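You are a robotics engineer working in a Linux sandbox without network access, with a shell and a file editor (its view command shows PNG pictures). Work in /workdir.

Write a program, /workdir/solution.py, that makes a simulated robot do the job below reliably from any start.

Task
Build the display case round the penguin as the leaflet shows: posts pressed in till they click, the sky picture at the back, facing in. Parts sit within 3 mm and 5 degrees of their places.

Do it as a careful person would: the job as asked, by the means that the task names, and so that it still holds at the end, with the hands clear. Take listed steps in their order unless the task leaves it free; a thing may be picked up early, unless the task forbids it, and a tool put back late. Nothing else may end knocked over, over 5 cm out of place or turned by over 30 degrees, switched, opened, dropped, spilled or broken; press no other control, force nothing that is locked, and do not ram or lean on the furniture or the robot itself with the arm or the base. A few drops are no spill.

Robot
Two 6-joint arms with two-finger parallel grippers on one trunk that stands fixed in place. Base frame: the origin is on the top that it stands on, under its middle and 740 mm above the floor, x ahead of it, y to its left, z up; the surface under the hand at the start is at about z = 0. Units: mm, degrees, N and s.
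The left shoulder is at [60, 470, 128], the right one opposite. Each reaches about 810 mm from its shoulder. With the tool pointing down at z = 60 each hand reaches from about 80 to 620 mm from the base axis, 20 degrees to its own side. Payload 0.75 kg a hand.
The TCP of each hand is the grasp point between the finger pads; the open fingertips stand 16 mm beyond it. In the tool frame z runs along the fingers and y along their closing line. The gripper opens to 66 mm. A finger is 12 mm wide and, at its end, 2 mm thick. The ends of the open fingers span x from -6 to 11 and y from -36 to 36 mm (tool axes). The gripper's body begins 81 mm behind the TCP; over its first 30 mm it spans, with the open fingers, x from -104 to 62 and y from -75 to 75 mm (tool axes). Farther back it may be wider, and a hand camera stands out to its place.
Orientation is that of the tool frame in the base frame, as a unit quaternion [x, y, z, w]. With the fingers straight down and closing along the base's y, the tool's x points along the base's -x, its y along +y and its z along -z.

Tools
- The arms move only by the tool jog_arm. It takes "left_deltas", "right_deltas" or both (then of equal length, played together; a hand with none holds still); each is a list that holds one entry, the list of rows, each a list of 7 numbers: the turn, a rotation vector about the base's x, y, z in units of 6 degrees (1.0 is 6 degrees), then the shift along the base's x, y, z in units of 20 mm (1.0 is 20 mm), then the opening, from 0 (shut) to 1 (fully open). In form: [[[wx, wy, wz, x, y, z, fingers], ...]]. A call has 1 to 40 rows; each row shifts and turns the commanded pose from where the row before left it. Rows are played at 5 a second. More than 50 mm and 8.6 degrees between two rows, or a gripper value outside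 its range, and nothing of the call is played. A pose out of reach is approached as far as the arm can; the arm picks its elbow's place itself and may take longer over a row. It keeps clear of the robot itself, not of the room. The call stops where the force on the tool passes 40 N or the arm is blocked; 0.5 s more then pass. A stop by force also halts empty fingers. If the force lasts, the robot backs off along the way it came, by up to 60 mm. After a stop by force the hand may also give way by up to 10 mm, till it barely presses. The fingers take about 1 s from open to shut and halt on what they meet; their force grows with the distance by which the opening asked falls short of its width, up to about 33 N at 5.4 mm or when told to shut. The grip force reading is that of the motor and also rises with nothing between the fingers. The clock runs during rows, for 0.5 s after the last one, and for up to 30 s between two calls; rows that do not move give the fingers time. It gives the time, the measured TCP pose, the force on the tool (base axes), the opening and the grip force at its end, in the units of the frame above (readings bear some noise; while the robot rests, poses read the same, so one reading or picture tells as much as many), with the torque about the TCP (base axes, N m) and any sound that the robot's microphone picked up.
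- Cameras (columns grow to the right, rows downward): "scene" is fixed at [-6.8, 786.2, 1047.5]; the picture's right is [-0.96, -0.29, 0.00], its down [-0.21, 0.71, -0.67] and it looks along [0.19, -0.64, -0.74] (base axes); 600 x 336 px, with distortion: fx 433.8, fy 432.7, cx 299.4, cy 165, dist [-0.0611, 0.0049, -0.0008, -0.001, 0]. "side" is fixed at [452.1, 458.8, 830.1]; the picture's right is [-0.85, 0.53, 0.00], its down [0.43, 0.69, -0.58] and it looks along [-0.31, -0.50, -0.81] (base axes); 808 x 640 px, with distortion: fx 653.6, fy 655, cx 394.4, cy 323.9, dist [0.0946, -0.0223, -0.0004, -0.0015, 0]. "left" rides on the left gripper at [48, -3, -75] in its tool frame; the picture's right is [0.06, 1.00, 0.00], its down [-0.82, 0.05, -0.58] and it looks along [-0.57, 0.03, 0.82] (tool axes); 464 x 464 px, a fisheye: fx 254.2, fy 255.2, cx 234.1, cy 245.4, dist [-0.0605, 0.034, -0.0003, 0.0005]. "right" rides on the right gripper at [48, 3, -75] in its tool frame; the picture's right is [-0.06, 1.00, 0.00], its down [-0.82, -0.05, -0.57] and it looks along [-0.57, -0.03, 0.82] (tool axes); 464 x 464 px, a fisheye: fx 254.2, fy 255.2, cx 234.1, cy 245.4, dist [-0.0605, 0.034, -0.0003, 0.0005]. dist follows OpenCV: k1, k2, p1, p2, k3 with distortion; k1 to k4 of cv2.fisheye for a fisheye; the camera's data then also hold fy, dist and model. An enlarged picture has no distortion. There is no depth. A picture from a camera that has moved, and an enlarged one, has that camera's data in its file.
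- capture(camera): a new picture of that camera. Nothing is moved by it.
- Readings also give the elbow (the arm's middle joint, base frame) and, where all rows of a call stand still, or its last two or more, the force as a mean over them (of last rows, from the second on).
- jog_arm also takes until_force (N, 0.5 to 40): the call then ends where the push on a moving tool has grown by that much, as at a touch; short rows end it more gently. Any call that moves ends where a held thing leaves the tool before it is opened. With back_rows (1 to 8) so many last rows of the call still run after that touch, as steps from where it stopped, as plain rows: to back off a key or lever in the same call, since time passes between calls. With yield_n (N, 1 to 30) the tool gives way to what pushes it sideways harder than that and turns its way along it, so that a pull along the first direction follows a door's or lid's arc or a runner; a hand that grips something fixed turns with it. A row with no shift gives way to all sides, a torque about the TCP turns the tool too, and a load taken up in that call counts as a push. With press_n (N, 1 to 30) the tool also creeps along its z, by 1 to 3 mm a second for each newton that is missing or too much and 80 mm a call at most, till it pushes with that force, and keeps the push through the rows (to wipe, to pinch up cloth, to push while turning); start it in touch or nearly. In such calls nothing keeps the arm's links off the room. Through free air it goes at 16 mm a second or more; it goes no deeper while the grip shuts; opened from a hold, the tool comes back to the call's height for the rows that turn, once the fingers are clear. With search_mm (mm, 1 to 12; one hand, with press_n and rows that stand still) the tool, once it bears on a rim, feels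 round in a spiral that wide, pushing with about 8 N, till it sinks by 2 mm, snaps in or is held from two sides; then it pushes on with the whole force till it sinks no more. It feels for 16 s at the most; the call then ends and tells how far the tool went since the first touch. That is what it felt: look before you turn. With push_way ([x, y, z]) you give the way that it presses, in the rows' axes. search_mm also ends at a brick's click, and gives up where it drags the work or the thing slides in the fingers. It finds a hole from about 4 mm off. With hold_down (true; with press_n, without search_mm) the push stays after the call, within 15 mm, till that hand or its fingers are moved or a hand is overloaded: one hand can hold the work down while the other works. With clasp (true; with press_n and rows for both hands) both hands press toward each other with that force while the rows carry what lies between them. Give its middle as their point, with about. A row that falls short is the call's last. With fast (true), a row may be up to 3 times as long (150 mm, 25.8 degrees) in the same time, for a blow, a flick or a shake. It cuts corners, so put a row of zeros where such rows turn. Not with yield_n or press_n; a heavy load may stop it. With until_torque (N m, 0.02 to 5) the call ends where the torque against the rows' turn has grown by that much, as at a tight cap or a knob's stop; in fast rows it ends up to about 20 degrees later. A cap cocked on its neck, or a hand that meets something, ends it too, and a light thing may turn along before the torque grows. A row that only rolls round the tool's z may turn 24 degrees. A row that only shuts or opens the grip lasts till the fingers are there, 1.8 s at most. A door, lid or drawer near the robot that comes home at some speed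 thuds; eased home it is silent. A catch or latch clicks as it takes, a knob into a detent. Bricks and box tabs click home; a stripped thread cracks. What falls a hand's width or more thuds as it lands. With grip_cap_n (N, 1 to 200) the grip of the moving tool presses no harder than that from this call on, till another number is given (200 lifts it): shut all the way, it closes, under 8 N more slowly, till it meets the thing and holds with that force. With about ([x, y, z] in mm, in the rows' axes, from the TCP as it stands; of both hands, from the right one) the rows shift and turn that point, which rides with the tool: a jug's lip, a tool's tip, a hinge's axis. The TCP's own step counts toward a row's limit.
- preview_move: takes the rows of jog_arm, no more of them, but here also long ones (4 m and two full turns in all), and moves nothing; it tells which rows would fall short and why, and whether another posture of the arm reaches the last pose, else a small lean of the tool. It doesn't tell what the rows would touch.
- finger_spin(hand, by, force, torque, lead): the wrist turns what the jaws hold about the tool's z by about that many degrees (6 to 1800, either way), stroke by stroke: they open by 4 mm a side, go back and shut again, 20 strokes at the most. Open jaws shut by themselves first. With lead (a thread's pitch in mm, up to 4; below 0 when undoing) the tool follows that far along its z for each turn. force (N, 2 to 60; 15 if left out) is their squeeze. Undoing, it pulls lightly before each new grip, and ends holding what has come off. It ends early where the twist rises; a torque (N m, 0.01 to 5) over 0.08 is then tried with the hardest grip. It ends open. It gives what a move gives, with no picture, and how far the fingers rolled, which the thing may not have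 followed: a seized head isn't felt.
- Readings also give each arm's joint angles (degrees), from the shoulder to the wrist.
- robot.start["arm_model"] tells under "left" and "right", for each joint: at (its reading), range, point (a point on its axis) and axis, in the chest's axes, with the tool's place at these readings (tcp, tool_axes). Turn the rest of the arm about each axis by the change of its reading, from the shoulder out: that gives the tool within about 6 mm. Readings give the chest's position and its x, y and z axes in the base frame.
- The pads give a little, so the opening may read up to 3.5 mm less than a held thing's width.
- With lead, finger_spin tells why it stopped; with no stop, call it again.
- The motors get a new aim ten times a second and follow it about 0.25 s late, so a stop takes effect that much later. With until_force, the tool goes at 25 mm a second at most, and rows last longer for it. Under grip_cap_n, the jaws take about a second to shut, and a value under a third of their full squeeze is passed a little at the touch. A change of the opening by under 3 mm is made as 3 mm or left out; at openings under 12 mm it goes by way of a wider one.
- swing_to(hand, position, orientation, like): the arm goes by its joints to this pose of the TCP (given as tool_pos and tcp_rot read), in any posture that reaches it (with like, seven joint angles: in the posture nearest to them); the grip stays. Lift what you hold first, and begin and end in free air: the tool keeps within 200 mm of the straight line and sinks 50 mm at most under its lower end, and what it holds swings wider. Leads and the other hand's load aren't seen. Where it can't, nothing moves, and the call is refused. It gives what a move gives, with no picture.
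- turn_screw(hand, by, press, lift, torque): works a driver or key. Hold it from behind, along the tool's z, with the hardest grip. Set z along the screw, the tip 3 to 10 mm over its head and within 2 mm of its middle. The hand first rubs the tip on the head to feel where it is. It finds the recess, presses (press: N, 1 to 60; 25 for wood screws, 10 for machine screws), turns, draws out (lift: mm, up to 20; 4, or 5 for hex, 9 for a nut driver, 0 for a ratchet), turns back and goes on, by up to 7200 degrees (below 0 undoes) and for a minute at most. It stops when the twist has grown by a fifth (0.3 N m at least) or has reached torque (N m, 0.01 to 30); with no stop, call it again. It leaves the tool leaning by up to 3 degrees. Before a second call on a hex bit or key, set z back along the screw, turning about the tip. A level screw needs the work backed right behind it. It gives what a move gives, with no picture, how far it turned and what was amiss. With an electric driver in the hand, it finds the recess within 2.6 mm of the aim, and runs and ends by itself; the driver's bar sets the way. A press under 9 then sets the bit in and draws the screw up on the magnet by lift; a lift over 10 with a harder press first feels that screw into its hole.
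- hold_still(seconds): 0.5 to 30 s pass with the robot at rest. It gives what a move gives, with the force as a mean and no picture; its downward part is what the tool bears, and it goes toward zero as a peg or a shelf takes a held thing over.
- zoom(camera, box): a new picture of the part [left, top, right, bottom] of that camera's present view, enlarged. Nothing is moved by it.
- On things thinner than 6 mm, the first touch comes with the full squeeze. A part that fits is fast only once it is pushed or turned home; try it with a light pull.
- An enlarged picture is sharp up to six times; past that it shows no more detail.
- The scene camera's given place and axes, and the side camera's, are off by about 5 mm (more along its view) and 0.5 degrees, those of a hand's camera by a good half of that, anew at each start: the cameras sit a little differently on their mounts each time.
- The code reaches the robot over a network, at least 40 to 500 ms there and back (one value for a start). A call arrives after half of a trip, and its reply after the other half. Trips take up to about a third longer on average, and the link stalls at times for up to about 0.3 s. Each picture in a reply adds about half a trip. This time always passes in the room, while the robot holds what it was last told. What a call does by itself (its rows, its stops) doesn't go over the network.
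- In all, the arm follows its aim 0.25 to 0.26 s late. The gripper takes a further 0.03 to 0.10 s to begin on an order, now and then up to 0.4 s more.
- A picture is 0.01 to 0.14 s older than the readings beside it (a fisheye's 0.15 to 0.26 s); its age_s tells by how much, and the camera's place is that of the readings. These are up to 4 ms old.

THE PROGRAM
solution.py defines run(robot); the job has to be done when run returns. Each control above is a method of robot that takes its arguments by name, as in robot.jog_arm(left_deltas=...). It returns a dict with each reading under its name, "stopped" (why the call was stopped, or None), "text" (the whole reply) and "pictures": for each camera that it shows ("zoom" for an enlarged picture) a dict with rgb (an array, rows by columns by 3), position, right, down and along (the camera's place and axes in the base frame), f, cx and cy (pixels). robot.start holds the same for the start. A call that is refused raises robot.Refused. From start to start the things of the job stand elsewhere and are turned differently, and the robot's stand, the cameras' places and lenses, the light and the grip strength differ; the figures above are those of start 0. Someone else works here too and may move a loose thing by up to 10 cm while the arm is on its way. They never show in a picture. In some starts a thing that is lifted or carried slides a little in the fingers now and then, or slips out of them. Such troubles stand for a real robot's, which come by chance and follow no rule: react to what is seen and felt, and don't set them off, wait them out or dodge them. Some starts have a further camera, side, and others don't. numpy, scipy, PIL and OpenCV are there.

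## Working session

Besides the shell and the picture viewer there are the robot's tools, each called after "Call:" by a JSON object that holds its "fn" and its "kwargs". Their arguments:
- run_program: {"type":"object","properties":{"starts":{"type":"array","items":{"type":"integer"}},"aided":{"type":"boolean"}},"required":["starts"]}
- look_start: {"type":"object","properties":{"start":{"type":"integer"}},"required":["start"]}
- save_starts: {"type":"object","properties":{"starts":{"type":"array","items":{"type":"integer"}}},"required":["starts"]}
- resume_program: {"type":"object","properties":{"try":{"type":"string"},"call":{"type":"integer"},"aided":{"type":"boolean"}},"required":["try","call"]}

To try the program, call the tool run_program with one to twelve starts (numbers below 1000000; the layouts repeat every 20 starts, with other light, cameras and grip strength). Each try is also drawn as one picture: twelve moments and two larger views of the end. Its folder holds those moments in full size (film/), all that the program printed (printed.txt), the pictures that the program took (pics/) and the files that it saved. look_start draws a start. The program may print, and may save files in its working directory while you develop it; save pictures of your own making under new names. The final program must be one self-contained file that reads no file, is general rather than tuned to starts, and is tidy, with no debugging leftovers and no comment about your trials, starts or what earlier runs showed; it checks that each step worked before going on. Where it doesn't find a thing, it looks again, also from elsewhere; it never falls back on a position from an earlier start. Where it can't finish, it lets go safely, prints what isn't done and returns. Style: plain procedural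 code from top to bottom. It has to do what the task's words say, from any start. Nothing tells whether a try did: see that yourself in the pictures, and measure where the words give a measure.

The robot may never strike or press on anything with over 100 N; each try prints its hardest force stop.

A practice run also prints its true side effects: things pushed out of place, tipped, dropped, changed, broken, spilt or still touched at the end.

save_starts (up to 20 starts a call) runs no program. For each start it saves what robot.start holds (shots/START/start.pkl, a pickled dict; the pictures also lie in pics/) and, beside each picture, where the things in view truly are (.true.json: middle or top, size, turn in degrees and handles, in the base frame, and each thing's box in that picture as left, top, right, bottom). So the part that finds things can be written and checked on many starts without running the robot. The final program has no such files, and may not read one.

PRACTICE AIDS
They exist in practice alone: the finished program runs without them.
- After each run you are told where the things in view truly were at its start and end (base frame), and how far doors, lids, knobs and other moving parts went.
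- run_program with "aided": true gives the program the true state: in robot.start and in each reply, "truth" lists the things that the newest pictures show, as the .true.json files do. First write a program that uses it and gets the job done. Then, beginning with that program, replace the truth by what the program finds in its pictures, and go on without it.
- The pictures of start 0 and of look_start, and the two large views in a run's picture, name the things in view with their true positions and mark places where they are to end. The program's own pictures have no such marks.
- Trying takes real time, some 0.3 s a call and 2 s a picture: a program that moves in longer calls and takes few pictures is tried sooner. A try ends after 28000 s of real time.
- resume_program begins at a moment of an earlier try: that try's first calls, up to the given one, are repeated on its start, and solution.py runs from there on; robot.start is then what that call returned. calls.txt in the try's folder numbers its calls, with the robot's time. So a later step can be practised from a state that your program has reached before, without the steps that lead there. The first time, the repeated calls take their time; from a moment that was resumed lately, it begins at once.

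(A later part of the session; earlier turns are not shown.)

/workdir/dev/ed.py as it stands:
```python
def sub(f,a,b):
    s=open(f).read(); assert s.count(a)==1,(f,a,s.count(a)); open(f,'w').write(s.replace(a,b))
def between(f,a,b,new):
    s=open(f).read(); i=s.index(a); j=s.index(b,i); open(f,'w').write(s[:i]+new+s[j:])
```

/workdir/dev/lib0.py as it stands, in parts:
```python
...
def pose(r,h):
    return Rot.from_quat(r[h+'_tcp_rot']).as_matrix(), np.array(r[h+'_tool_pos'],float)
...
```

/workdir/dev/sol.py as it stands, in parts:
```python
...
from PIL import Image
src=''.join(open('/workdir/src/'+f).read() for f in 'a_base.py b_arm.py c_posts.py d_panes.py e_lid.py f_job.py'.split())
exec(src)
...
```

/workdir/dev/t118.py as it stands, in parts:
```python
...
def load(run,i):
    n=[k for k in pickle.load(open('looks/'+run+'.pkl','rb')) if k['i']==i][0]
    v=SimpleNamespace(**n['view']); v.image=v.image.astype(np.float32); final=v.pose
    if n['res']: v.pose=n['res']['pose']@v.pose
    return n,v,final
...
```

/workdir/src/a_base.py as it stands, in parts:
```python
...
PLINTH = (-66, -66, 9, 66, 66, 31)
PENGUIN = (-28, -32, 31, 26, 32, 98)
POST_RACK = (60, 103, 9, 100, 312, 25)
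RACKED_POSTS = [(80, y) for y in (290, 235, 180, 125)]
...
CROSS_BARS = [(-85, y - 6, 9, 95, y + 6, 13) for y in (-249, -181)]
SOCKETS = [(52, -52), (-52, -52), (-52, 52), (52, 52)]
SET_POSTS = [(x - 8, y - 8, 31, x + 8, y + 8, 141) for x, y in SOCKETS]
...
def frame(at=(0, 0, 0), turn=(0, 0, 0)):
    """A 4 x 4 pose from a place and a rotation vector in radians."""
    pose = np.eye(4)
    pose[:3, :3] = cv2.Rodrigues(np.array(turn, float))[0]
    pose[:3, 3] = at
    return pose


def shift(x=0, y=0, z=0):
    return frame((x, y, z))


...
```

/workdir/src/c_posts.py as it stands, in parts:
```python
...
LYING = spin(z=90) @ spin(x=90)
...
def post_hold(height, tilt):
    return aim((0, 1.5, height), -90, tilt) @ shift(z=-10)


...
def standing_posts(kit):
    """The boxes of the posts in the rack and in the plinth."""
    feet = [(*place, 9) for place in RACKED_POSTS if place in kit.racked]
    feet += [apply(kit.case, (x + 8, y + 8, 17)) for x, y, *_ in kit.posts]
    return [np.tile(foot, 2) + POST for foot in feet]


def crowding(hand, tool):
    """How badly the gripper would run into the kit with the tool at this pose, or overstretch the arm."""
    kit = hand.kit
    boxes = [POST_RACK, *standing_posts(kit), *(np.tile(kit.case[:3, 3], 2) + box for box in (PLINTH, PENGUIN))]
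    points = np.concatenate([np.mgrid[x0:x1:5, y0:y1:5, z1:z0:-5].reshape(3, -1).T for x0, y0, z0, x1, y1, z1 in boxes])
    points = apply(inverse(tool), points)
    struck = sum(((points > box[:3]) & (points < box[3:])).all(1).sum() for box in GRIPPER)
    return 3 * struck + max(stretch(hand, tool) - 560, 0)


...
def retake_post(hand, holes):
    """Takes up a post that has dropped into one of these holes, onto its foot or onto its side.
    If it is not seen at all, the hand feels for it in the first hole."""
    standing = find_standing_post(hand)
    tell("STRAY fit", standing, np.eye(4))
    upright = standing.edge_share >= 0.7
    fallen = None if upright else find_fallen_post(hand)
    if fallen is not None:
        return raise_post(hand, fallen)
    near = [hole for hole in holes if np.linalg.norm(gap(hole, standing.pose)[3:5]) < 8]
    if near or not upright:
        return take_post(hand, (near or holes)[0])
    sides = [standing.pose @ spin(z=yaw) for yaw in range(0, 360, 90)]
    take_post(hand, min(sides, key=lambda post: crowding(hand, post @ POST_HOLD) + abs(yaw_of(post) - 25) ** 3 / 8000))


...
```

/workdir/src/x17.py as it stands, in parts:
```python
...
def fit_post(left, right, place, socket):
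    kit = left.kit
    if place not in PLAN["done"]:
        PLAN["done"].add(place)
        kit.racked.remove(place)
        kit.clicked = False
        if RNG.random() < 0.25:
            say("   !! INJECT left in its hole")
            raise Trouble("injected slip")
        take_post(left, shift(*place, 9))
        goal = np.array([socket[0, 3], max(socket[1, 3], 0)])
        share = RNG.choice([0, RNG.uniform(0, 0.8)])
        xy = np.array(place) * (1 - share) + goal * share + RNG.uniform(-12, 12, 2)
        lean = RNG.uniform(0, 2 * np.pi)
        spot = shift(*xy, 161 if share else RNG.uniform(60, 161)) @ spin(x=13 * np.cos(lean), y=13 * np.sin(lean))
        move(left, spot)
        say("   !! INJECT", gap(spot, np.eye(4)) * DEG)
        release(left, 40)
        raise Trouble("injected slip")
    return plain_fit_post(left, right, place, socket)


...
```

```bash
cd /workdir; dev/sp 054 | grep -vE "post [01]|bed|lying|STRAY guess" | cut -c1-130
```

```text
== 713
31  n4 !! INJECT [12.99 0.59 0. 83.28 294.67 148.64]
32  n4 !! left thud None
49  n15 STRAY fit [0. -0. -5.58 169.73 191.39 31.74] e 66 0.42
51  n17 FALLEN guess [0. 0. 50. 26.67 228.12 28. ] 0.96510726
57  n23 FALLEN fit [8.16 -4.17 -130.58 73.5 278.61 34.85] e 271 0.96
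58  n24 FALLEN plan (78, 66) 6.4
172  n43 !! DONE
190  n45 !! INJECT [9.9 -8.43 0. 85.69 224.24 71.1 ]
209  n56 STRAY fit [-0. -0. 83.25 85. 200.39 23.08] e 67 0.43
211  n58 FALLEN guess [0. 0. 110. 102.65 174.26 28. ] 0.35272363
213  n60 FALLEN guess [0. 0. 158. 137.94 197.07 28. ] 0.5948412
219  n66 FALLEN fit [-1.33 -10.16 -21.09 80.29 215.69 20.25] e 102 0.36
221  n68 FALLEN guess [0. 0. 0. 28.5 67.5 28. ] 0.18739998
223  n70 FALLEN guess [0. 0. 44. 100.87 246.13 28. ] 0.24899961
269  n77 RETRY a post cannot be gripped
287  n88 STRAY fit [-0. 0. 10.73 84.38 200.62 37.31] e 65 0.42
289  n90 FALLEN guess [0. 0. 110. 85.72 220.78 28. ] 0.40957674
291  n92 FALLEN guess [0. 0. 156. 135.56 196.82 28. ] 0.5527423
297  n98 FALLEN fit [3.54 -2.09 156.95 256.03 150.04 -9.09] e 100 0.35
299  n100 FALLEN guess [0. 0. 0. 27. 67.5 28. ] 0.16953473
301  n102 FALLEN guess [0. 0. 44. 119.21 263.85 28. ] 0.29749584
348  n109 RETRY a post cannot be gripped
355  n110 !! FAILED
== 714
30  n4 !! INJECT [11.45 -6.16 0. 76.2 164.67 161. ]
31  n4 !! left thud None
48  n15 STRAY fit [-0. -0. 75.81 75.92 152. 8.32] e 75 0.48
50  n17 FALLEN guess [0. 0. 90. 55.5 229.5 28. ] 0.19554885
52  n19 FALLEN guess [0. 0. 146. 140.73 123.07 28. ] 0.61555713
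58  n25 FALLEN fit [-6.74 4.86 144.86 154.89 114.19 26.92] e 106 0.38
60  n27 FALLEN guess [0. 0. 90. 157.5 259.5 28. ] 0.15729254
62  n29 FALLEN guess [0. 0. 24. 132.65 188.16 28. ] 0.19869514
108  n36 RETRY a post cannot be gripped
126  n47 STRAY fit [0. 0. 76.27 76.2 151.51 5. ] e 73 0.47
128  n49 FALLEN guess [0. 0. 90. 55.5 249. 28. ] 0.16627535
130  n51 FALLEN guess [0. 0. 146. 137.83 126.83 28. ] 0.5776024
136  n57 FALLEN fit [1.39 -1.39 -33.01 50.49 182.95 8.92] e 109 0.39
138  n59 FALLEN guess [0. 0. 90. 27. 144. 28.] 0.16278204
140  n61 FALLEN guess [0. 0. 26. 138.3 190.71 28. ] 0.21265768
187  n68 RETRY a post cannot be gripped
194  n69 !! FAILED
== 718
30  n4 !! INJECT [-10.89 -7.1 0. 74.42 294.86 83.74]
48  n15 STRAY fit [0. -0. 69.08 156.41 193.08 30.58] e 60 0.38
50  n17 FALLEN guess [0. 0. 90. 76.5 376.5 28. ] 0.91632223
56  n23 FALLEN fit [-5.08 3.65 88.97 76.28 315.62 19.07] e 274 0.97
57  n24 FALLEN plan (62, 90) 0.0
172  n43 !! DONE
189  n45 !! INJECT [-5.45 11.8 0. 72.89 212.26 161. ]
190  n45 !! left thud None
208  n56 STRAY fit [-0. 0. 87.12 -53.25 218.65 19.74] e 56 0.36
210  n58 FALLEN guess [0. 0. 176. 12.88 213.68 28. ] 0.8034035
216  n64 FALLEN fit [-6.69 0.15 175.85 61.85 211.06 33.53] e 278 0.99
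217  n65 FALLEN plan (62, 90) 0.0
333  n84 !! DONE
350  n86 !! INJECT [-7.76 -10.43 0. -3.32 86.32 161. ]
351  n86 !! left thud None
369  n97 STRAY fit [0. 0. 41.61 -36.84 -28.3 32.45] e 88 0.56
371  n99 FALLEN guess [0. 0. 4. 5.05 129.23 28. ] 0.22090429
373  n101 FALLEN guess [0. 0. 4. -81.73 123.16 28. ] 0.9999237
379  n107 FALLEN fit [-0.15 -0.29 -176.42 -12.54 128.72 24. ] e 276 0.98
380  n108 FALLEN plan (62, 90) 0.0
495  n127 !! DONE
513  n129 !! INJECT [-12.15 4.63 0. 83.91 114.11 125.6 ]
514  n129 !! left thud None
532  n140 STRAY fit [-0. 0. 9.2 55.62 227.71 26.92] e 54 0.35
534  n142 FALLEN guess [0. 0. 148. 78.23 208.95 28. ] 0.9968114
540  n148 FALLEN fit [0.06 -0.22 147.34 133.87 174.37 33.09] e 264 0.94
541  n149 FALLEN plan (62, 90) 0.0
654  n168 !! DONE
== 719
13  n2 !! INJECT left in its hole
29  n13 STRAY fit [-0. 0. 90.68 80.36 290.39 5.69] e 135 0.87
90  n28 !! DONE
107  n30 !! INJECT [-12.96 1. 0. 91.53 227.7 156.41]
108  n30 !! left thud None
126  n41 STRAY fit [0. -0. 51.2 164.89 200.33 22.21] e 60 0.38
128  n43 FALLEN guess [0. 0. 90. 93. 313.5 28. ] 0.9728949
134  n49 FALLEN fit [-0.96 -0.46 89.92 91. 242.65 33.36] e 258 0.91
135  n50 FALLEN plan (62, 90) 0.0
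247  n69 !! DONE
264  n71 !! INJECT [10.89 -7.1 0. 74.45 183.85 113.26]
283  n82 STRAY fit [0. 0. 2.28 159.28 210.6 38.4 ] e 60 0.38
285  n84 FALLEN guess [0. 0. 98. 120.38 131.78 28. ] 0.95674795
291  n90 FALLEN fit [-2.5 2.34 -82.06 111.69 198.34 17.36] e 245 0.87
292  n91 FALLEN plan (110, 66) 44.41219025494942
408  n110 !! DONE
408  n110 !! INJECT left in its hole
426  n121 STRAY fit [-0. 0. -0.25 80.53 125.65 18.37] e 130 0.83
490  n136 !! DONE
== 722
30  n4 !! INJECT [2.46 12.77 0. 84.55 274.73 161. ]
31  n4 !! left thud None
48  n15 STRAY fit [-0. -0. 18.79 51.68 273.22 -3.86] e 46 0.29
50  n17 FALLEN guess [0. 0. 0. 12. 274.5 28. ] 0.99572104
56  n23 FALLEN fit [-8.05 0.21 179.44 81.47 272.53 35.09] e 271 0.96
57  n24 FALLEN plan (70, 90) 0.8
80  n26 !! left None stopped in row 8 (left hand): the held thing left the tool; the commanded pose is now the measured 
82  n26 RETRY a part has slipped out of the left hand
100  n37 STRAY fit [0. 0. 87.04 46.24 277.71 20.6 ] e 49 0.31
102  n39 FALLEN guess [0. 0. 8. 9.76 272.26 28. ] 0.96644217
108  n45 FALLEN fit [7.35 -0.33 -173.34 76.47 277.37 34.62] e 270 0.96
109  n46 FALLEN plan (62, 82) 1.6
224  n65 !! DONE
241  n67 !! INJECT [5.04 11.98 0. 35.64 150.72 161. ]
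242  n67 !! left thud None
260  n78 STRAY fit [-0. 0. 32.38 143.82 23.63 24.3 ] e 57 0.37
262  n80 FALLEN guess [0. 0. 102. 31.29 220.39 28. ] 0.9974801
268  n86 FALLEN fit [-0.44 -0.3 102.94 47.3 153.53 24.28] e 253 0.90
269  n87 FALLEN plan (86, 82) 4.0
388  n106 !! DONE
404  n108 !! INJECT [-1.41 12.92 0. 88.26 190.06 64.51]
423  n119 STRAY fit [-0. 0. 82.2 90.48 188.96 17.95] e 134 0.86
487  n134 !! DONE
503  n136 !! INJECT [-11.82 5.41 0. 74.62 85.76 161. ]
504  n136 !! left thud None
522  n147 STRAY fit [-0. 0. 28.75 153.55 7.98 23.31] e 60 0.38
524  n149 FALLEN guess [0. 0. 112. 11.03 132.69 28. ] 0.99300605
530  n155 FALLEN fit [2.45 -4.05 110.18 35.81 69.12 17.85] e 246 0.87
531  n156 FALLEN plan (70, 74) 4.0
650  n175 !! DONE
== 725
31  n4 !! INJECT [-12.36 -4.04 0. 69.96 115.76 161. ]
32  n4 !! left thud None
49  n15 STRAY fit [0. -0. 91.23 97.77 191.41 8.61] e 75 0.48
51  n17 FALLEN guess [0. 0. 12. 15.32 129.58 28. ] 0.19516857
53  n19 FALLEN guess [0. 0. 12. 74.01 142.06 28. ] 0.60156727
59  n25 FALLEN fit [-13.22 -4.34 -168.12 132.33 150.76 -2.96] e 125 0.44
61  n27 FALLEN guess [0. 0. 64. 41.4 131.44 28. ] 0.46156654
67  n33 FALLEN fit [2.61 -3.72 64.21 31.37 106.15 35.44] e 131 0.46
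69  n35 FALLEN guess [0. 0. 52. 34.61 124.41 28. ] 0.3729327
114  n42 RETRY a post cannot be gripped
132  n53 STRAY fit [0. 0. 42.17 153.77 3.97 5.06] e 52 0.33
134  n55 FALLEN guess [0. 0. 14. 23.25 130.14 28. ] 0.21517216
136  n57 FALLEN guess [0. 0. 14. 71.28 142.12 28. ] 0.5857127
142  n63 FALLEN fit [-0.86 11.47 12.95 -1.46 124.62 28.09] e 120 0.43
144  n65 FALLEN guess [0. 0. 62. 40.39 131.35 28. ] 0.4589679
150  n71 FALLEN fit [0.55 -4.61 63.69 31.02 105.78 36.66] e 134 0.48
152  n73 FALLEN guess [0. 0. 50. 33.43 126.49 28. ] 0.36087593
198  n80 RETRY a post cannot be gripped
205  n81 !! FAILED
== 727
31  n4 !! INJECT [12.79 -2.32 0. 71.32 162.42 161. ]
32  n4 !! left thud None
49  n15 STRAY fit [-0. -0. 52.48 121.15 188.74 23.27] e 77 0.49
51  n17 FALLEN guess [0. 0. 18. 146.51 170.82 28. ] 0.8904105
57  n23 FALLEN fit [0.99 12.72 14.22 86.12 156.64 36.69] e 209 0.95
58  n24 FALLEN plan (102, 106) 20.68869689838966
64  n25 LOST 0
181  n44 !! DONE
198  n46 !! INJECT [-12.39 3.94 0. 89.33 233.36 63.73]
217  n57 STRAY fit [-0. -0. 40.24 76.12 279.22 39.43] e 51 0.33
219  n59 FALLEN guess [0. 0. 102. 68.86 324.99 28. ] 0.81060624
225  n65 FALLEN fit [-15.64 17.51 99.58 79.67 265.66 50.98] e 268 0.95
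226  n66 FALLEN plan (62, 90) 0.0
295  n72 RETRY a fallen post cannot be gripped
313  n83 STRAY fit [-0. 0. 61.47 153.64 146.86 12.69] e 49 0.31
315  n85 FALLEN guess [0. 0. 6. 68.12 464.68 28. ] 0.96440274
320  n88 LOST 0
323  n89 LOST 108
326  n90 LOST 108
328  n91 RETRY the left hand's camera does not see the board
334  n92 !! FAILED
== 729
30  n4 !! INJECT [6.57 11.22 0. 75.77 288. 68.27]
48  n15 STRAY fit [-0. -0. 68.79 80.01 279.91 18.24] e 52 0.33
50  n17 FALLEN guess [0. 0. 148. 138.16 251.09 28. ] 0.9430713
56  n23 FALLEN fit [-6.83 13.41 -28.54 77.32 282.36 38.39] e 263 0.93
57  n24 FALLEN plan (62, 82) 1.6
174  n43 !! DONE
192  n45 !! INJECT [10.86 -7.14 0. 32.77 136.98 161. ]
193  n45 !! left thud None
211  n56 STRAY fit [0. 0. 77.21 32.08 75.42 20.61] e 51 0.33
213  n58 FALLEN guess [0. 0. 88. 28.37 46.93 28. ] 0.998431
219  n64 FALLEN fit [-0.78 -3.97 -91.88 33.18 131.65 28.61] e 152 0.58
221  n66 FALLEN guess [0. 0. 96. 38.06 61.83 28. ] 0.96308136
227  n72 FALLEN fit [-14.65 -16.34 -89.54 32.23 130.47 16.06] e 273 0.97
228  n73 FALLEN plan (94, 74) 6.4
346  n92 !! DONE
363  n94 !! INJECT [5.04 11.98 0. 9.93 95.7 161. ]
364  n94 !! left thud None
382  n105 STRAY fit [0. -0. 20.33 16.66 90.8 8.93] e 155 0.99
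445  n120 !! DONE
463  n122 !! INJECT [-7.46 -10.65 0. 76.06 113.26 154.37]
464  n122 !! left thud None
482  n133 STRAY fit [-0. -0. 90.28 -52.35 51.68 22.22] e 134 0.86
500  n135 LOST 0
520  n146 LOST 0
523  n147 LOST 108
527  n151 NOT IN
531  n153 LOST 0
534  n154 LOST 108
538  n158 NOT SEEN
543  n160 LOST 0
546  n161 LOST 108
550  n165 NOT SEEN
555  n167 LOST 0
558  n168 LOST 108
562  n172 NOT SEEN
563  n172 RETRY a post does not click into its socket
572  n173 LOST 0
577  n176 LOST 0
580  n177 LOST 108
583  n178 LOST 108
585  n179 RETRY the left hand's camera does not see the board
590  n180 !! FAILED
595  n180 LOST 0
598  n181 LOST 108
601  n182 LOST 108
```

View /workdir/runs/054_start729/film.png

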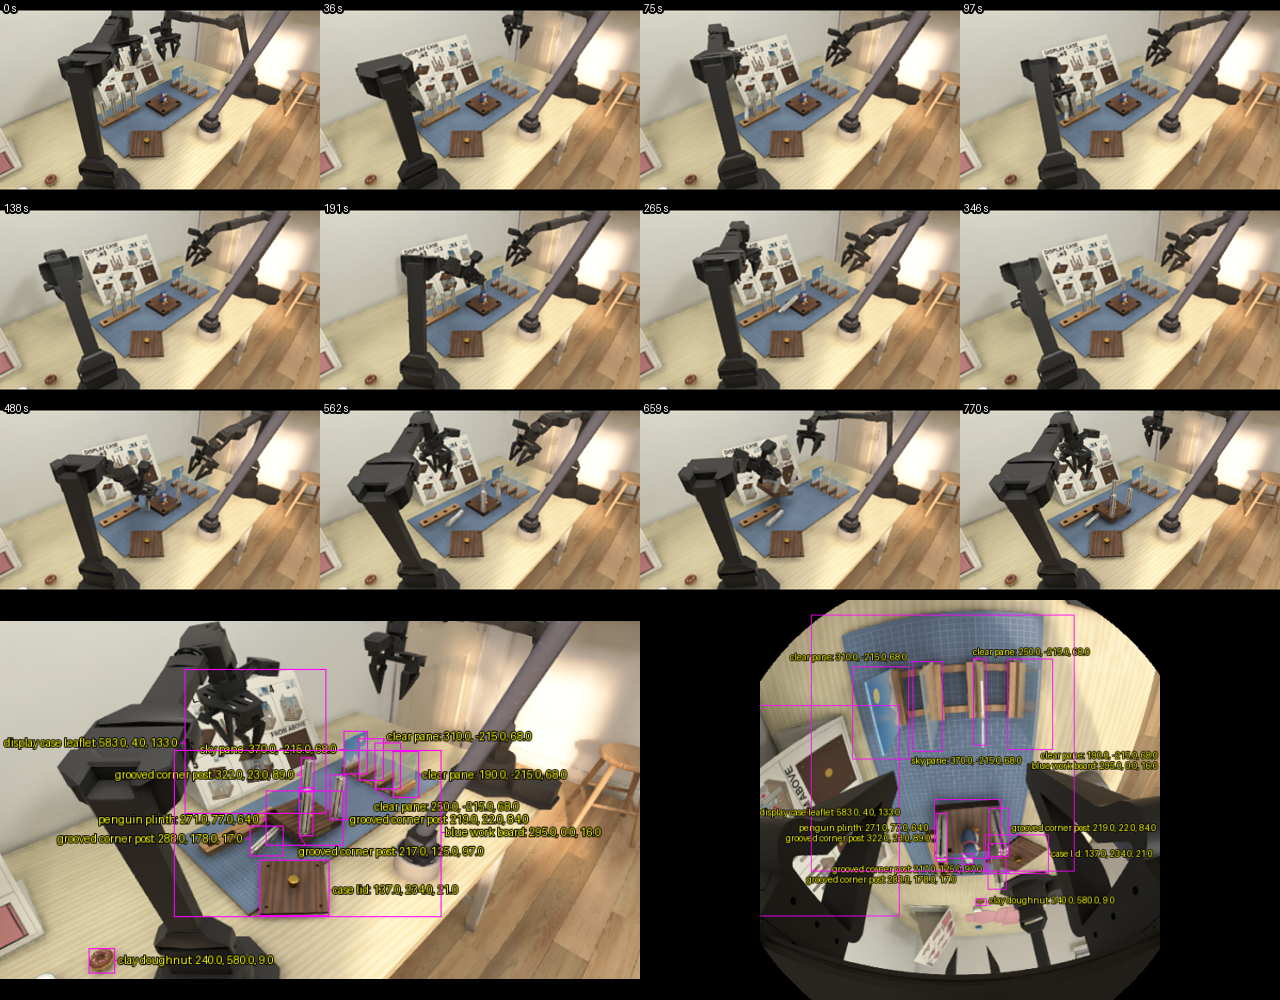

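```bash
cd /workdir; python3 - <<'E'
import glob,json,numpy as np
seen=set()
for f in sorted(glob.glob('shots/*/pics/*.true.json')+glob.glob('shots/*/*.true.json')):
    T=json.load(open(f)); T=T if isinstance(T,list) else T.get('things',T)
    d={t['name']:t for t in T if isinstance(t,dict) and 'name' in t}
    if 'display case leaflet' in d and 'penguin plinth' in d:
        s=f.split('/')[1]
        if s in seen: continue
        seen.add(s)
        L=d['display case leaflet']; P=d['penguin plinth']
        c=lambda t:np.array(t.get('centre',t.get('middle')))
        print(s,c(L)-c(P)*[1,1,0],L.get('size'),L.get('yaw'),L.get('tilt'),L.get('foot_top_z'))
E
```

```text
0 [302.  21. 133.] [420.0, 193.0, 265.0] -92.0 0 [0.0, 265.0]
1 [309. -76. 133.] [420.0, 193.0, 265.0] -90.0 0 [0.0, 265.0]
10 [287.   0. 133.] [420.0, 193.0, 265.0] -89.0 0 [0.0, 265.0]
11 [303. -80. 133.] [420.0, 193.0, 265.0] -94.0 0 [0.0, 265.0]
12 [307.  -5. 133.] [420.0, 193.0, 265.0] -89.0 0 [0.0, 265.0]
13 [286. -11. 133.] [420.0, 193.0, 265.0] -90.0 0 [0.0, 265.0]
14 [312.  28. 133.] [420.0, 193.0, 265.0] -89.0 0 [0.0, 265.0]
15 [315.   2. 133.] [420.0, 193.0, 265.0] -89.0 0 [0.0, 265.0]
16 [307. -80. 133.] [420.0, 193.0, 265.0] -92.0 0 [0.0, 265.0]
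17 [293. -52. 133.] [420.0, 193.0, 265.0] -92.0 0 [0.0, 265.0]
18 [296. -26. 133.] [420.0, 193.0, 265.0] -93.0 0 [0.0, 265.0]
19 [316.   7. 133.] [420.0, 193.0, 265.0] -89.0 0 [0.0, 265.0]
2 [299. -40. 133.] [420.0, 193.0, 265.0] -87.0 0 [0.0, 265.0]
3 [305.  15. 133.] [420.0, 193.0, 265.0] -87.0 0 [0.0, 265.0]
4 [307.  33. 133.] [420.0, 193.0, 265.0] -90.0 0 [0.0, 265.0]
5 [296. -59. 133.] [420.0, 193.0, 265.0] -93.0 0 [0.0, 265.0]
6 [289.  66. 133.] [420.0, 193.0, 265.0] -90.0 0 [0.0, 265.0]
616 [307. -80. 133.] [420.0, 193.0, 265.0] -92.0 0 [0.0, 265.0]
7 [303.  53. 133.] [420.0, 193.0, 265.0] -91.0 0 [0.0, 265.0]
8 [301.  20. 133.] [420.0, 193.0, 265.0] -89.0 0 [0.0, 265.0]
9 [296.   7. 133.] [420.0, 193.0, 265.0] -89.0 0 [0.0, 265.0]
```

```bash
cd /workdir/src; PYTHONPATH=../dev python3 - <<'E'
from ed import *
f='c_posts.py'
sub('a_base.py','''SOCKETS = [''','''LEAFLET = [(185 + 0.73 * z, -290, z, 190 + 0.73 * z, 280, z + 5) for z in range(0, 265, 10)]
SOCKETS = [''')
sub(f,'''    boxes = [POST_RACK, *standing_posts(kit), *(np.tile(kit.case[:3, 3], 2) + box for box in (PLINTH, PENGUIN))]
''','''    boxes = [np.tile(kit.case[:3, 3], 2) + box for box in (PLINTH, PENGUIN)]
    boxes += [POST_RACK, *LEAFLET, *standing_posts(kit)]
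''')
sub(f,'''    upright = standing.edge_share >= 0.7
''','''    apart = all(np.abs(standing.pose[:2, 3] - box[:2] - 8).max() > 12 for box in standing_posts(hand.kit))
    upright = apart and standing.edge_share >= 0.7
''')
E
./mk x17.py; cat > ../dev/t139.py <<'E'
exec(open('/workdir/dev/sol.py').read())
# plan for posts lying near the leaflet
hand=SimpleNamespace(kit=SimpleNamespace(case=np.eye(4),racked=set(RACKED_POSTS[1:]),posts=[]),board=shift(300),shoulder=np.array([60,470,128.]))
import time
for name,g in (('729',[-6.83,13.41,-28.54,77.32,282.36,38.39]),('727',[0.99,12.72,14.22,86.12,156.64,36.69]),('728',[-4.94,12.3,-39.06,104.07,162.87,32.48]),('719',[-2.5,2.34,-82.06,111.69,198.34,17.36])):
    post=frame(g[3:],np.radians(g[:3]))@LYING
    def drawback(plan): return crowding(hand, post @ post_hold(*plan)) + 0.1 * abs(plan[0] - 62) + 0.2 * abs(plan[1] - 90)
    t=time.time(); plan = min(product(range(14, 111, 8), range(66, 115, 8)), key=drawback)
    print(name,plan,drawback(plan),[round(drawback(p)) for p in ((62,82),(102,106),(70,90),(110,66))],round(time.time()-t,1))
E
python3 ../dev/t139.py; sed -n '/^def retake_post/,/^def enter_socket/p' c_posts.py; sed -n '/^def find_pane/,/^def [a-z_]*(.*):$/p' d_panes.py | head -5
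```

```text
unused []
long lines [1255, 1733, 1809]
729 (14, 114) 9.600000000000001 [551, 277, 298, 1586] 0.1
727 (14, 82) 153.4 [1085, 370, 589, 1628] 0.1
728 (14, 90) 196.8 [839, 376, 525, 1998] 0.1
719 (102, 66) 71.30386372056971 [473, 751, 607, 73] 0.1
def retake_post(hand, holes):
    """Takes up a post that has dropped into one of these holes, onto its foot or onto its side.
    If it is not seen at all, the hand feels for it in the first hole."""
    standing = find_standing_post(hand)
    tell("STRAY fit", standing, np.eye(4))
    apart = all(np.abs(standing.pose[:2, 3] - box[:2] - 8).max() > 12 for box in standing_posts(hand.kit))
    upright = apart and standing.edge_share >= 0.7
    fallen = None if upright else find_fallen_post(hand)
    if fallen is not None:
        return raise_post(hand, fallen)
    near = [hole for hole in holes if np.linalg.norm(gap(hole, standing.pose)[3:5]) < 8]
    if near or not upright:
        return take_post(hand, (near or holes)[0])
    sides = [standing.pose @ spin(z=yaw) for yaw in range(0, 360, 90)]
    take_post(hand, min(sides, key=lambda post: crowding(hand, post @ POST_HOLD) + abs(yaw_of(post) - 25) ** 3 / 8000))


def enter_socket(hand, socket):
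def find_pane(kit, sky):
    """The pose of a pane that has dropped and stands free; None if none is seen. The sky pane's
    pose has the picture on its +y face, and a clear pane's has its +x end away from the right arm."""
    def model(eye, reach):
        edges = outline(PANE, eye, 4, 0.3)
```

```bash
cd /workdir/src; sed -i 's/lean = RNG.uniform(0, 2 \* np.pi)/lean = RNG.uniform(0.15, 0.85) * np.pi/; s/if RNG.random() < 0.25:/if RNG.random() < 0.05:/; s/share = RNG.choice(\[0, RNG.uniform(0, 0.8)\])/share = 0/' x17.py; ./mk x17.py
```

```text
unused []
long lines [1255, 1733, 1809]
```

Call:
{"fn": "run_program", "kwargs": {"starts": [726,727,729,733,734,735], "aided": true}}

```text
start 726: the program ran to its end; ended at 151 s after 81 calls; force stops 0; side effects: none; picture: runs/055_start726/film.png
truly, at the start (base frame, mm): sky pane middle [370.0, -215.0, 68.0], turned -90.0 degrees; clear pane middle [310.0, -215.0, 68.0], turned -90.0 degrees; clear pane middle [250.0, -215.0, 68.0], turned -90.0 degrees; clear pane middle [190.0, -215.0, 68.0], turned -90.0 degrees; case lid middle [147.0, 248.0, 22.0], turned -118.0 degrees; grooved corner post middle [355.0, 290.0, 75.0], turned -90.0 degrees; grooved corner post middle [355.0, 235.0, 75.0], turned -90.0 degrees; grooved corner post middle [355.0, 180.0, 75.0], turned -90.0 degrees; grooved corner post middle [355.0, 125.0, 75.0], turned -90.0 degrees; penguin plinth middle [275.0, 0.0, 54.0], turned -90.0 degrees; blue work board middle [295.0, 0.0, 16.0], turned -90.0 degrees; display case leaflet middle [564.0, 65.0, 133.0], turned -90.0 degrees
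truly, at the end (base frame, mm): sky pane middle [370.0, -215.0, 68.0], turned -90.0 degrees; clear pane middle [310.0, -215.0, 68.0], turned -90.0 degrees; clear pane middle [250.0, -215.0, 68.0], turned -90.0 degrees; clear pane middle [190.0, -215.0, 68.0], turned -90.0 degrees; case lid middle [147.0, 248.0, 22.0], turned -118.0 degrees; grooved corner post middle [338.0, 355.0, 22.0], turned 90.0 degrees; grooved corner post middle [355.0, 235.0, 75.0], turned -90.0 degrees; grooved corner post middle [355.0, 180.0, 75.0], turned -90.0 degrees; grooved corner post middle [355.0, 125.0, 75.0], turned -90.0 degrees; penguin plinth middle [275.0, 0.0, 54.0], turned -90.0 degrees; blue work board middle [295.0, 0.0, 16.0], turned -90.0 degrees; display case leaflet middle [564.0, 65.0, 133.0], turned -90.0 degrees; clay doughnut middle [240.0, 580.0, 9.0], turned 90.0 degrees
Stopped, since harness ends. Not done: back right post, front right post, front left post, back left post, sky pane, left pane, right pane, front pane, lid.

start 727: the program ran to its end; ended at 276 s after 203 calls; force stops 0; side effects: none; picture: runs/055_start727/film.png
truly, at the start (base frame, mm): sky pane middle [420.0, -265.0, 68.0], turned -90.0 degrees; clear pane middle [360.0, -265.0, 68.0], turned -90.0 degrees; clear pane middle [300.0, -265.0, 68.0], turned -90.0 degrees; clear pane middle [240.0, -265.0, 68.0], turned -90.0 degrees; case lid middle [263.0, 218.0, 22.0], turned 65.0 degrees; grooved corner post middle [405.0, 240.0, 75.0], turned -90.0 degrees; grooved corner post middle [405.0, 185.0, 75.0], turned -90.0 degrees; grooved corner post middle [405.0, 130.0, 75.0], turned -90.0 degrees; grooved corner post middle [405.0, 75.0, 75.0],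 turned -90.0 degrees; penguin plinth middle [325.0, -50.0, 54.0], turned -90.0 degrees; blue work board middle [345.0, -50.0, 16.0], turned -90.0 degrees; display case leaflet middle [628.0, 3.0, 133.0], turned -91.0 degrees
truly, at the end (base frame, mm): sky pane middle [420.0, -265.0, 68.0], turned -90.0 degrees; clear pane middle [360.0, -265.0, 68.0], turned -90.0 degrees; clear pane middle [300.0, -265.0, 68.0], turned -90.0 degrees; clear pane middle [240.0, -265.0, 68.0], turned -90.0 degrees; case lid middle [263.0, 218.0, 22.0], turned 65.0 degrees; grooved corner post middle [415.0, 210.0, 89.0], turned -92.0 degrees; grooved corner post middle [405.0, 182.0, 75.0], turned -90.0 degrees; grooved corner post middle [405.0, 130.0, 75.0], turned -90.0 degrees; grooved corner post middle [405.0, 75.0, 75.0], turned -90.0 degrees; penguin plinth middle [325.0, -50.0, 54.0], turned -90.0 degrees; blue work board middle [345.0, -50.0, 16.0], turned -90.0 degrees; display case leaflet middle [628.0, 3.0, 133.0], turned -91.0 degrees; clay doughnut middle [290.0, 530.0, 9.0], turned 90.0 degrees
Stopped, since harness ends. Not done: back right post, front right post, front left post, back left post, sky pane, left pane, right pane, front pane, lid.

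start 729: the program ran to its end; ended at 843 s after 667 calls; force stops 0; side effects: none; picture: runs/055_start729/film.png
truly, at the start (base frame, mm): sky pane middle [370.0, -215.0, 68.0], turned -90.0 degrees; clear pane middle [310.0, -215.0, 68.0], turned -90.0 degrees; clear pane middle [250.0, -215.0, 68.0], turned -90.0 degrees; clear pane middle [190.0, -215.0, 68.0], turned -90.0 degrees; case lid middle [137.0, 234.0, 21.0], turned 140.0 degrees; grooved corner post middle [355.0, 290.0, 75.0], turned -90.0 degrees; grooved corner post middle [355.0, 235.0, 75.0], turned -90.0 degrees; grooved corner post middle [355.0, 180.0, 75.0], turned -90.0 degrees; grooved corner post middle [355.0, 125.0, 75.0], turned -90.0 degrees; penguin plinth middle [275.0, 0.0, 54.0], turned -90.0 degrees; blue work board middle [295.0, 0.0, 16.0], turned -90.0 degrees; display case leaflet middle [571.0, 7.0, 133.0], turned -89.0 degrees
truly, at the end (base frame, mm): sky pane middle [370.0, -215.0, 68.0], turned -90.0 degrees; clear pane middle [310.0, -215.0, 68.0], turned -90.0 degrees; clear pane middle [250.0, -215.0, 68.0], turned -90.0 degrees; clear pane middle [190.0, -215.0, 68.0], turned -90.0 degrees; case lid middle [134.0, 235.0, 21.0], turned 142.0 degrees; grooved corner post middle [327.0, -52.0, 83.0], turned 1.0 degrees; grooved corner post middle [223.0, -52.0, 83.0], turned 0.0 degrees; grooved corner post middle [223.0, 52.0, 83.0], turned 90.0 degrees; grooved corner post middle [327.0, 52.0, 83.0], turned 90.0 degrees; penguin plinth middle [275.0, 0.0, 54.0], turned -90.0 degrees; blue work board middle [295.0, 0.0, 16.0], turned -90.0 degrees; display case leaflet middle [571.0, 7.0, 133.0], turned -89.0 degrees; clay doughnut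 middle [240.0, 580.0, 9.0], turned 90.0 degrees
truly, parts that move: pink mailer right inner wall turns from 90 (shut) to 0 (open) degrees: 0 at the start, 0 to 0 on the way, 0 at the end; pink mailer right lid wing turns from 90 (shut) to 0 (open) degrees: 0 at the start, 0 to 0 on the way, 0 at the end; pink mailer right back ear turns from 90 (shut) to 0 (open) degrees: 0 at the start, 0 to 0 on the way, 0 at the end
The display case is built.

start 733: the program ran to its end; ended at 776 s after 523 calls; force stops 0; side effects: none; picture: runs/055_start733/film.png
truly, at the start (base frame, mm): sky pane middle [370.0, -215.0, 68.0], turned -90.0 degrees; clear pane middle [310.0, -215.0, 68.0], turned -90.0 degrees; clear pane middle [250.0, -215.0, 68.0], turned -90.0 degrees; clear pane middle [190.0, -215.0, 68.0], turned -90.0 degrees; case lid middle [248.0, 181.0, 22.0], turned 91.0 degrees; grooved corner post middle [355.0, 290.0, 75.0], turned -90.0 degrees; grooved corner post middle [355.0, 235.0, 75.0], turned -90.0 degrees; grooved corner post middle [355.0, 180.0, 75.0], turned -90.0 degrees; grooved corner post middle [355.0, 125.0, 75.0], turned -90.0 degrees; penguin plinth middle [275.0, 0.0, 54.0], turned -90.0 degrees; blue work board middle [295.0, 0.0, 16.0], turned -90.0 degrees; display case leaflet middle [561.0, -11.0, 133.0], turned -90.0 degrees
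truly, at the end (base frame, mm): sky pane middle [370.0, -215.0, 68.0], turned -90.0 degrees; clear pane middle [310.0, -215.0, 68.0], turned -90.0 degrees; clear pane middle [250.0, -215.0, 68.0], turned -90.0 degrees; clear pane middle [190.0, -215.0, 68.0], turned -90.0 degrees; case lid middle [248.0, 181.0, 22.0], turned 91.0 degrees; grooved corner post middle [327.0, -52.0, 83.0], turned 1.0 degrees; grooved corner post middle [223.0, -52.0, 83.0], turned -90.0 degrees; grooved corner post middle [364.0, 145.0, 91.0], turned -101.0 degrees; grooved corner post middle [355.0, 122.0, 75.0], turned -90.0 degrees; penguin plinth middle [275.0, 0.0, 54.0], turned -90.0 degrees; blue work board middle [295.0, 0.0, 16.0], turned -90.0 degrees; display case leaflet middle [561.0, -11.0, 133.0], turned -90.0 degrees; clay doughnut middle [240.0, 580.0, 9.0], turned 90.0 degrees
truly, parts that move: pink mailer right inner wall turns from 90 (shut) to 0 (open) degrees: 0 at the start, 0 to 0 on the way, 0 at the end; pink mailer right lid wing turns from 90 (shut) to 0 (open) degrees: 0 at the start, 0 to 0 on the way, 0 at the end; pink mailer right back ear turns from 90 (shut) to 0 (open) degrees: 0 at the start, 0 to 0 on the way, 0 at the end
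Stopped, since harness ends. Not done: back right post, front right post, front left post, back left post, sky pane, left pane, right pane, front pane, lid.

start 734: the program ran to its end; ended at 744 s after 530 calls; force stops 0; side effects: none; picture: runs/055_start734/film.png
truly, at the start (base frame, mm): sky pane middle [420.0, -165.0, 68.0], turned -90.0 degrees; clear pane middle [360.0, -165.0, 68.0], turned -90.0 degrees; clear pane middle [300.0, -165.0, 68.0], turned -90.0 degrees; clear pane middle [240.0, -165.0, 68.0], turned -90.0 degrees; case lid middle [239.0, 232.0, 22.0], turned 95.0 degrees; grooved corner post middle [405.0, 340.0, 75.0], turned -90.0 degrees; grooved corner post middle [405.0, 285.0, 75.0], turned -90.0 degrees; grooved corner post middle [405.0, 230.0, 75.0], turned -90.0 degrees; grooved corner post middle [405.0, 175.0, 75.0], turned -90.0 degrees; penguin plinth middle [325.0, 50.0, 54.0], turned -90.0 degrees; blue work board middle [345.0, 50.0, 16.0], turned -90.0 degrees; display case leaflet middle [637.0, 78.0, 133.0], turned -89.0 degrees
truly, at the end (base frame, mm): sky pane middle [420.0, -165.0, 68.0], turned -90.0 degrees; clear pane middle [360.0, -165.0, 68.0], turned -90.0 degrees; clear pane middle [300.0, -165.0, 68.0], turned -90.0 degrees; clear pane middle [240.0, -165.0, 68.0], turned -90.0 degrees; case lid middle [239.0, 232.0, 22.0], turned 95.0 degrees; grooved corner post middle [377.0, -2.0, 83.0], turned 90.0 degrees; grooved corner post middle [273.0, -2.0, 83.0], turned 0.0 degrees; grooved corner post middle [400.0, 199.0, 89.0], turned -85.0 degrees; grooved corner post middle [405.0, 172.0, 75.0], turned -90.0 degrees; penguin plinth middle [325.0, 50.0, 54.0], turned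 -90.0 degrees; blue work board middle [345.0, 50.0, 16.0], turned -90.0 degrees; display case leaflet middle [637.0, 78.0, 133.0], turned -89.0 degrees; clay doughnut middle [290.0, 630.0, 9.0], turned 90.0 degrees
truly, parts that move: pink mailer right lid wing turns from 90 (shut) to 0 (open) degrees: 0 at the start, 0 to 0 on the way, 0 at the end; pink mailer right inner wall turns from 90 (shut) to 0 (open) degrees: 0 at the start, 0 to 0 on the way, 0 at the end; pink mailer right back ear turns from 90 (shut) to 0 (open) degrees: 0 at the start, 0 to 0 on the way, 0 at the end
Stopped, since harness ends. Not done: back right post, front right post, front left post, back left post, sky pane, left pane, right pane, front pane, lid.

start 735: the program ran to its end; ended at 280 s after 195 calls; force stops 0; side effects: none; picture: runs/055_start735/film.png
truly, at the start (base frame, mm): sky pane middle [370.0, -215.0, 68.0], turned -90.0 degrees; clear pane middle [310.0, -215.0, 68.0], turned -90.0 degrees; clear pane middle [250.0, -215.0, 68.0], turned -90.0 degrees; clear pane middle [190.0, -215.0, 68.0], turned -90.0 degrees; case lid middle [247.0, 255.0, 22.0], turned -10.0 degrees; grooved corner post middle [355.0, 290.0, 75.0], turned -90.0 degrees; grooved corner post middle [355.0, 235.0, 75.0], turned -90.0 degrees; grooved corner post middle [355.0, 180.0, 75.0], turned -90.0 degrees; grooved corner post middle [355.0, 125.0, 75.0], turned -90.0 degrees; penguin plinth middle [275.0, 0.0, 54.0], turned -90.0 degrees; blue work board middle [295.0, 0.0, 16.0], turned -90.0 degrees; display case leaflet middle [590.0, 2.0, 133.0], turned -89.0 degrees
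truly, at the end (base frame, mm): sky pane middle [370.0, -215.0, 68.0], turned -90.0 degrees; clear pane middle [310.0, -215.0, 68.0], turned -90.0 degrees; clear pane middle [250.0, -215.0, 68.0], turned -90.0 degrees; clear pane middle [190.0, -215.0, 68.0], turned -90.0 degrees; case lid middle [247.0, 255.0, 22.0], turned -10.0 degrees; grooved corner post middle [368.0, 245.0, 66.0], turned -170.0 degrees; grooved corner post middle [351.0, 231.0, 75.0], turned -90.0 degrees; grooved corner post middle [355.0, 180.0, 75.0], turned -90.0 degrees; grooved corner post middle [355.0, 125.0, 75.0], turned -90.0 degrees; penguin plinth middle [275.0, 0.0, 54.0], turned -90.0 degrees; blue work board middle [295.0, 0.0, 16.0], turned -90.0 degrees; display case leaflet middle [590.0, 2.0, 133.0], turned -89.0 degrees; clay doughnut middle [240.0, 580.0, 9.0], turned 90.0 degrees
Stopped, since harness ends. Not done: back right post, front right post, front left post, back left post, sky pane, left pane, right pane, front pane, lid.
```

```bash
cd /workdir; dev/sp 055 | grep -vE "post [01]|STRAY guess|FALLEN guess|thud" | cut -c1-130; tail -12 runs/055_start726/say.txt | cut -c1-200
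```

```text
== 726
30  n4 !! INJECT [1. 12.96 0. 81.54 278.71 110.66]
42  n6 LOST 0
45  n7 LOST 108
48  n8 LOST 108
50  n9 RETRY the left hand's camera does not see the board
61  n11 LOST 0
64  n12 LOST 108
67  n13 LOST 108
69  n14 RETRY the left hand's camera does not see the board
75  n15 !! FAILED
== 727
31  n4 !! INJECT [8.31 10. 0. 86.04 284.85 112.05]
49  n15 STRAY fit [-0. 0. 85.17 84.06 275.7 1.4 ] e 42 0.27
59  n25 FALLEN fit [12.28 0.22 177.34 189.01 278.38 4.51] e 106 0.38
112  n36 RETRY a post cannot be gripped
130  n47 STRAY fit [0. -0. 87.33 87.36 275.85 29.97] e 45 0.29
140  n57 FALLEN fit [0.51 15.88 -4.44 48.71 287.4 37.44] e 99 0.38
191  n68 RETRY a post cannot be gripped
198  n69 !! FAILED
== 729
30  n4 !! INJECT [2.46 12.77 0. 84.64 291.56 90.64]
48  n15 STRAY fit [0. 0. 22.81 50.78 298.68 13.15] e 43 0.28
56  n23 FALLEN fit [-13.37 -3.75 158.49 75.87 288.42 36.58] e 280 0.99
57  n24 FALLEN plan (62, 90) 0.0
77  n26 lying l -0.1 0.1 -0.1 | 0.1 -0.8 -0.8 F 0.5 -1.2 2.2 w 38.1
100  n28 bed l 0.0 -0.1 -0.3 | -0.5 0.9 0.2 F 1.0 0.0 1.9 w 15.4
122  n30 lying l 0.1 0.3 -0.1 | -0.8 0.6 0.2 F -0.3 0.0 1.7 w 38.1
171  n43 !! DONE
189  n45 !! INJECT [-0.55 12.99 0. 82.88 238.54 79.52]
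208  n56 STRAY fit [-0. -0. 42.14 -41.41 233.99 10.83] e 57 0.37
216  n64 FALLEN fit [13.8 -0.1 -178.3 78.8 235.68 36.04] e 275 0.98
217  n65 FALLEN plan (62, 90) 0.0
237  n67 lying l 0.2 0.3 0.0 | -0.8 -0.0 -1.1 F 0.8 0.0 2.5 w 38.1
261  n69 bed l -0.0 0.0 0.0 | -0.5 -0.5 -0.7 F 0.8 -0.5 1.2 w 15.4
283  n71 lying l 0.0 0.7 -0.3 | -1.4 1.6 -0.2 F -3.8 0.0 2.1 w 38.1
332  n84 !! DONE
349  n86 !! INJECT [11.04 6.86 0. 70.67 184.99 102.93]
368  n97 STRAY fit [0. -0. 44.27 127.94 174.26 8.96] e 60 0.38
376  n105 FALLEN fit [-4.18 11.76 -40.96 98.74 200.06 33.64] e 268 0.95
377  n106 FALLEN plan (14, 114) 9.600000000000001
397  n108 lying l -0.1 -0.0 -0.3 | -0.4 -0.8 0.2 F 0.2 -0.5 1.5 w 38.1
420  n110 bed l 0.3 -0.4 -0.0 | 0.0 1.3 0.6 F -7.7 3.0 14.8 w 15.4
441  n112 lying l 0.2 0.2 -0.2 | -1.1 -0.2 -0.5 F 0.4 -0.7 2.0 w 38.5
496  n125 !! DONE
513  n127 !! INJECT [1.48 12.92 0. 80.45 126.28 80.55]
532  n138 STRAY fit [0. 0. -1.39 160.35 220.35 17.5 ] e 44 0.28
540  n146 FALLEN fit [13.2 -0.86 -175.7 74.97 138.34 35.32] e 277 0.98
541  n147 FALLEN plan (14, 98) 6.4
562  n149 lying l -0.1 -0.3 -0.1 | -0.6 -0.4 0.0 F 0.6 0.4 2.2 w 38.1
586  n151 bed l -0.1 -0.0 -0.3 | -0.2 0.3 0.2 F 1.2 1.3 2.4 w 15.4
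609  n153 lying l -0.0 0.0 -0.1 | 0.2 0.3 0.3 F 1.3 -0.9 1.8 w 38.5
661  n166 !! DONE
== 733
31  n4 !! INJECT [-5.35 11.85 0. 75.28 300. 112.13]
49  n15 STRAY fit [0. -0. -1.63 151.88 206.75 24.03] e 62 0.40
57  n23 FALLEN fit [-12.31 -0.03 178.21 66.73 302.95 33.93] e 276 0.98
58  n24 FALLEN plan (62, 90) 0.0
78  n26 lying l -0.0 0.2 -0.0 | 0.1 -0.0 -0.6 F 0.5 0.6 1.7 w 37.9
100  n28 bed l -0.1 -0.2 -0.2 | -0.1 0.8 0.4 F -0.2 0.7 0.9 w 15.1
122  n30 lying l 0.2 0.3 -0.1 | -0.9 0.4 0.2 F -1.4 1.4 1.6 w 38.1
170  n43 !! DONE
188  n45 !! INJECT [5.21 11.91 0. 82.21 232.41 159.01]
207  n56 STRAY fit [0. 0. 90.12 -40.88 212.49 9.77] e 41 0.26
215  n64 FALLEN fit [-7.27 0.01 176.17 72.4 204.07 34.38] e 276 0.98
216  n65 FALLEN plan (62, 90) 0.0
236  n67 lying l 0.0 0.1 0.1 | 0.0 -0.1 0.1 F 0.1 -0.1 1.3 w 37.9
259  n69 bed l -0.1 -0.1 -0.1 | 0.6 0.2 0.5 F 0.8 -0.6 5.3 w 15.1
281  n71 lying l 0.2 -0.1 -0.1 | -0.5 -0.1 -0.2 F -0.6 0.0 2.1 w 38.1
329  n84 !! DONE
346  n86 !! INJECT [11.32 6.39 0. 86.7 168.35 107.35]
365  n97 STRAY fit [0. -0. 33.36 84.74 157.42 18.54] e 55 0.35
373  n105 FALLEN fit [-2.85 -4.54 -75.35 102.52 122.43 2.84] e 103 0.37
381  n113 FALLEN fit [-12.13 4.4 141.42 185.17 80.27 38.93] e 109 0.39
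429  n124 RETRY a post cannot be gripped
447  n135 STRAY fit [0. -0. 71.65 88.65 153.69 15.92] e 54 0.35
455  n143 FALLEN fit [-0.55 2.44 -74.88 105.24 113.49 7.4 ] e 101 0.36
463  n151 FALLEN fit [1.65 3.28 -33.52 88.5 153.67 8.7 ] e 112 0.40
511  n162 RETRY a post cannot be gripped
518  n163 !! FAILED
== 734
31  n4 !! INJECT [4.19 12.31 0. 71.55 279.12 139.56]
49  n15 STRAY fit [0. 0. 34.96 159.46 216.5 33.5 ] e 51 0.33
57  n23 FALLEN fit [-11.12 11.01 95.32 78.57 293.74 37.56] e 261 0.93
58  n24 FALLEN plan (62, 90) 0.0
78  n26 lying l -0.1 -0.2 -0.1 | -0.1 0.5 -0.6 F -1.0 -0.2 1.0 w 38.0
101  n28 bed l -0.2 -0.0 0.3 | -0.4 0.0 -0.1 F 0.2 -0.1 1.0 w 15.2
122  n30 lying l 0.0 0.3 -0.3 | -2.3 0.3 -0.0 F -4.3 0.2 0.5 w 38.2
172  n43 !! DONE
189  n45 !! INJECT [-4.78 12.09 0. 76.6 233.75 147.32]
208  n56 STRAY fit [0. 0. 18.07 -23.76 224.54 15.21] e 72 0.46
216  n64 FALLEN fit [6.92 -1.09 -163.23 73.04 236.58 34.25] e 274 0.97
217  n65 FALLEN plan (70, 82) 2.4000000000000004
237  n67 lying l 0.0 0.0 -0.1 | -0.1 -0.1 -0.1 F 0.4 -0.1 1.0 w 38.0
261  n69 bed l 0.2 -0.1 0.0 | 0.3 -0.1 -0.3 F 0.1 0.4 2.0 w 15.2
283  n71 lying l -0.7 0.2 -0.6 | -0.4 -0.4 7.2 F 2.6 -0.5 14.5 w 38.2
334  n84 !! DONE
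352  n86 !! INJECT [9.55 8.82 0. 70.67 172.37 78.7 ]
371  n97 STRAY fit [0. -0. 41.87 72.25 160.62 3.77] e 55 0.35
381  n107 FALLEN fit [-4.78 -0.67 139.71 143.32 114.81 28.28] e 128 0.45
431  n118 RETRY a post cannot be gripped
449  n129 STRAY fit [-0. -0. -3.3 80.18 157.66 -6.93] e 46 0.29
457  n137 FALLEN fit [-5.23 -3.27 90.08 -17.06 174.59 35.27] e 145 0.51
465  n145 FALLEN fit [-1.58 -7.82 -40.31 41.13 209.3 -9.09] e 123 0.44
518  n156 RETRY a post cannot be gripped
525  n157 !! FAILED
== 735
30  n4 !! INJECT [8.32 9.99 0. 77.24 298.51 134.57]
48  n15 STRAY fit [-0. 0. -13.49 87.46 255.12 32.66] e 44 0.28
56  n23 FALLEN fit [-7.26 -8.51 -64.08 77.58 296.35 31.01] e 162 0.57
105  n36 RETRY a post cannot be gripped
123  n47 STRAY fit [-0. 0. 59.37 87.75 255.34 25.55] e 46 0.29
131  n55 FALLEN fit [-15.51 12.24 112.22 139.15 168.21 54.48] e 152 0.54
183  n68 RETRY a post cannot be gripped
190  n69 !! FAILED
  45    79 n7   LOST 108
  48    85 n8   LOST 108
  50    92 n9   RETRY the left hand's camera does not see the board
  56   102 n10  case [ 0.    0.   -0.13 -0.02  0.07 -0.  ] e 53 0.85
  56   102 n10  POST [ 52. -52.]
  61   112 n11  LOST 0
  64   117 n12  LOST 108
  67   124 n13  LOST 108
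  69   130 n14  RETRY the left hand's camera does not see the board
  75   141 n15  case [ 0.    0.    0.08  0.14 -0.01 -0.  ] e 55 0.89
  75   141 n15     !! FAILED
  75   141 n15  TROUBLE harness ends
```

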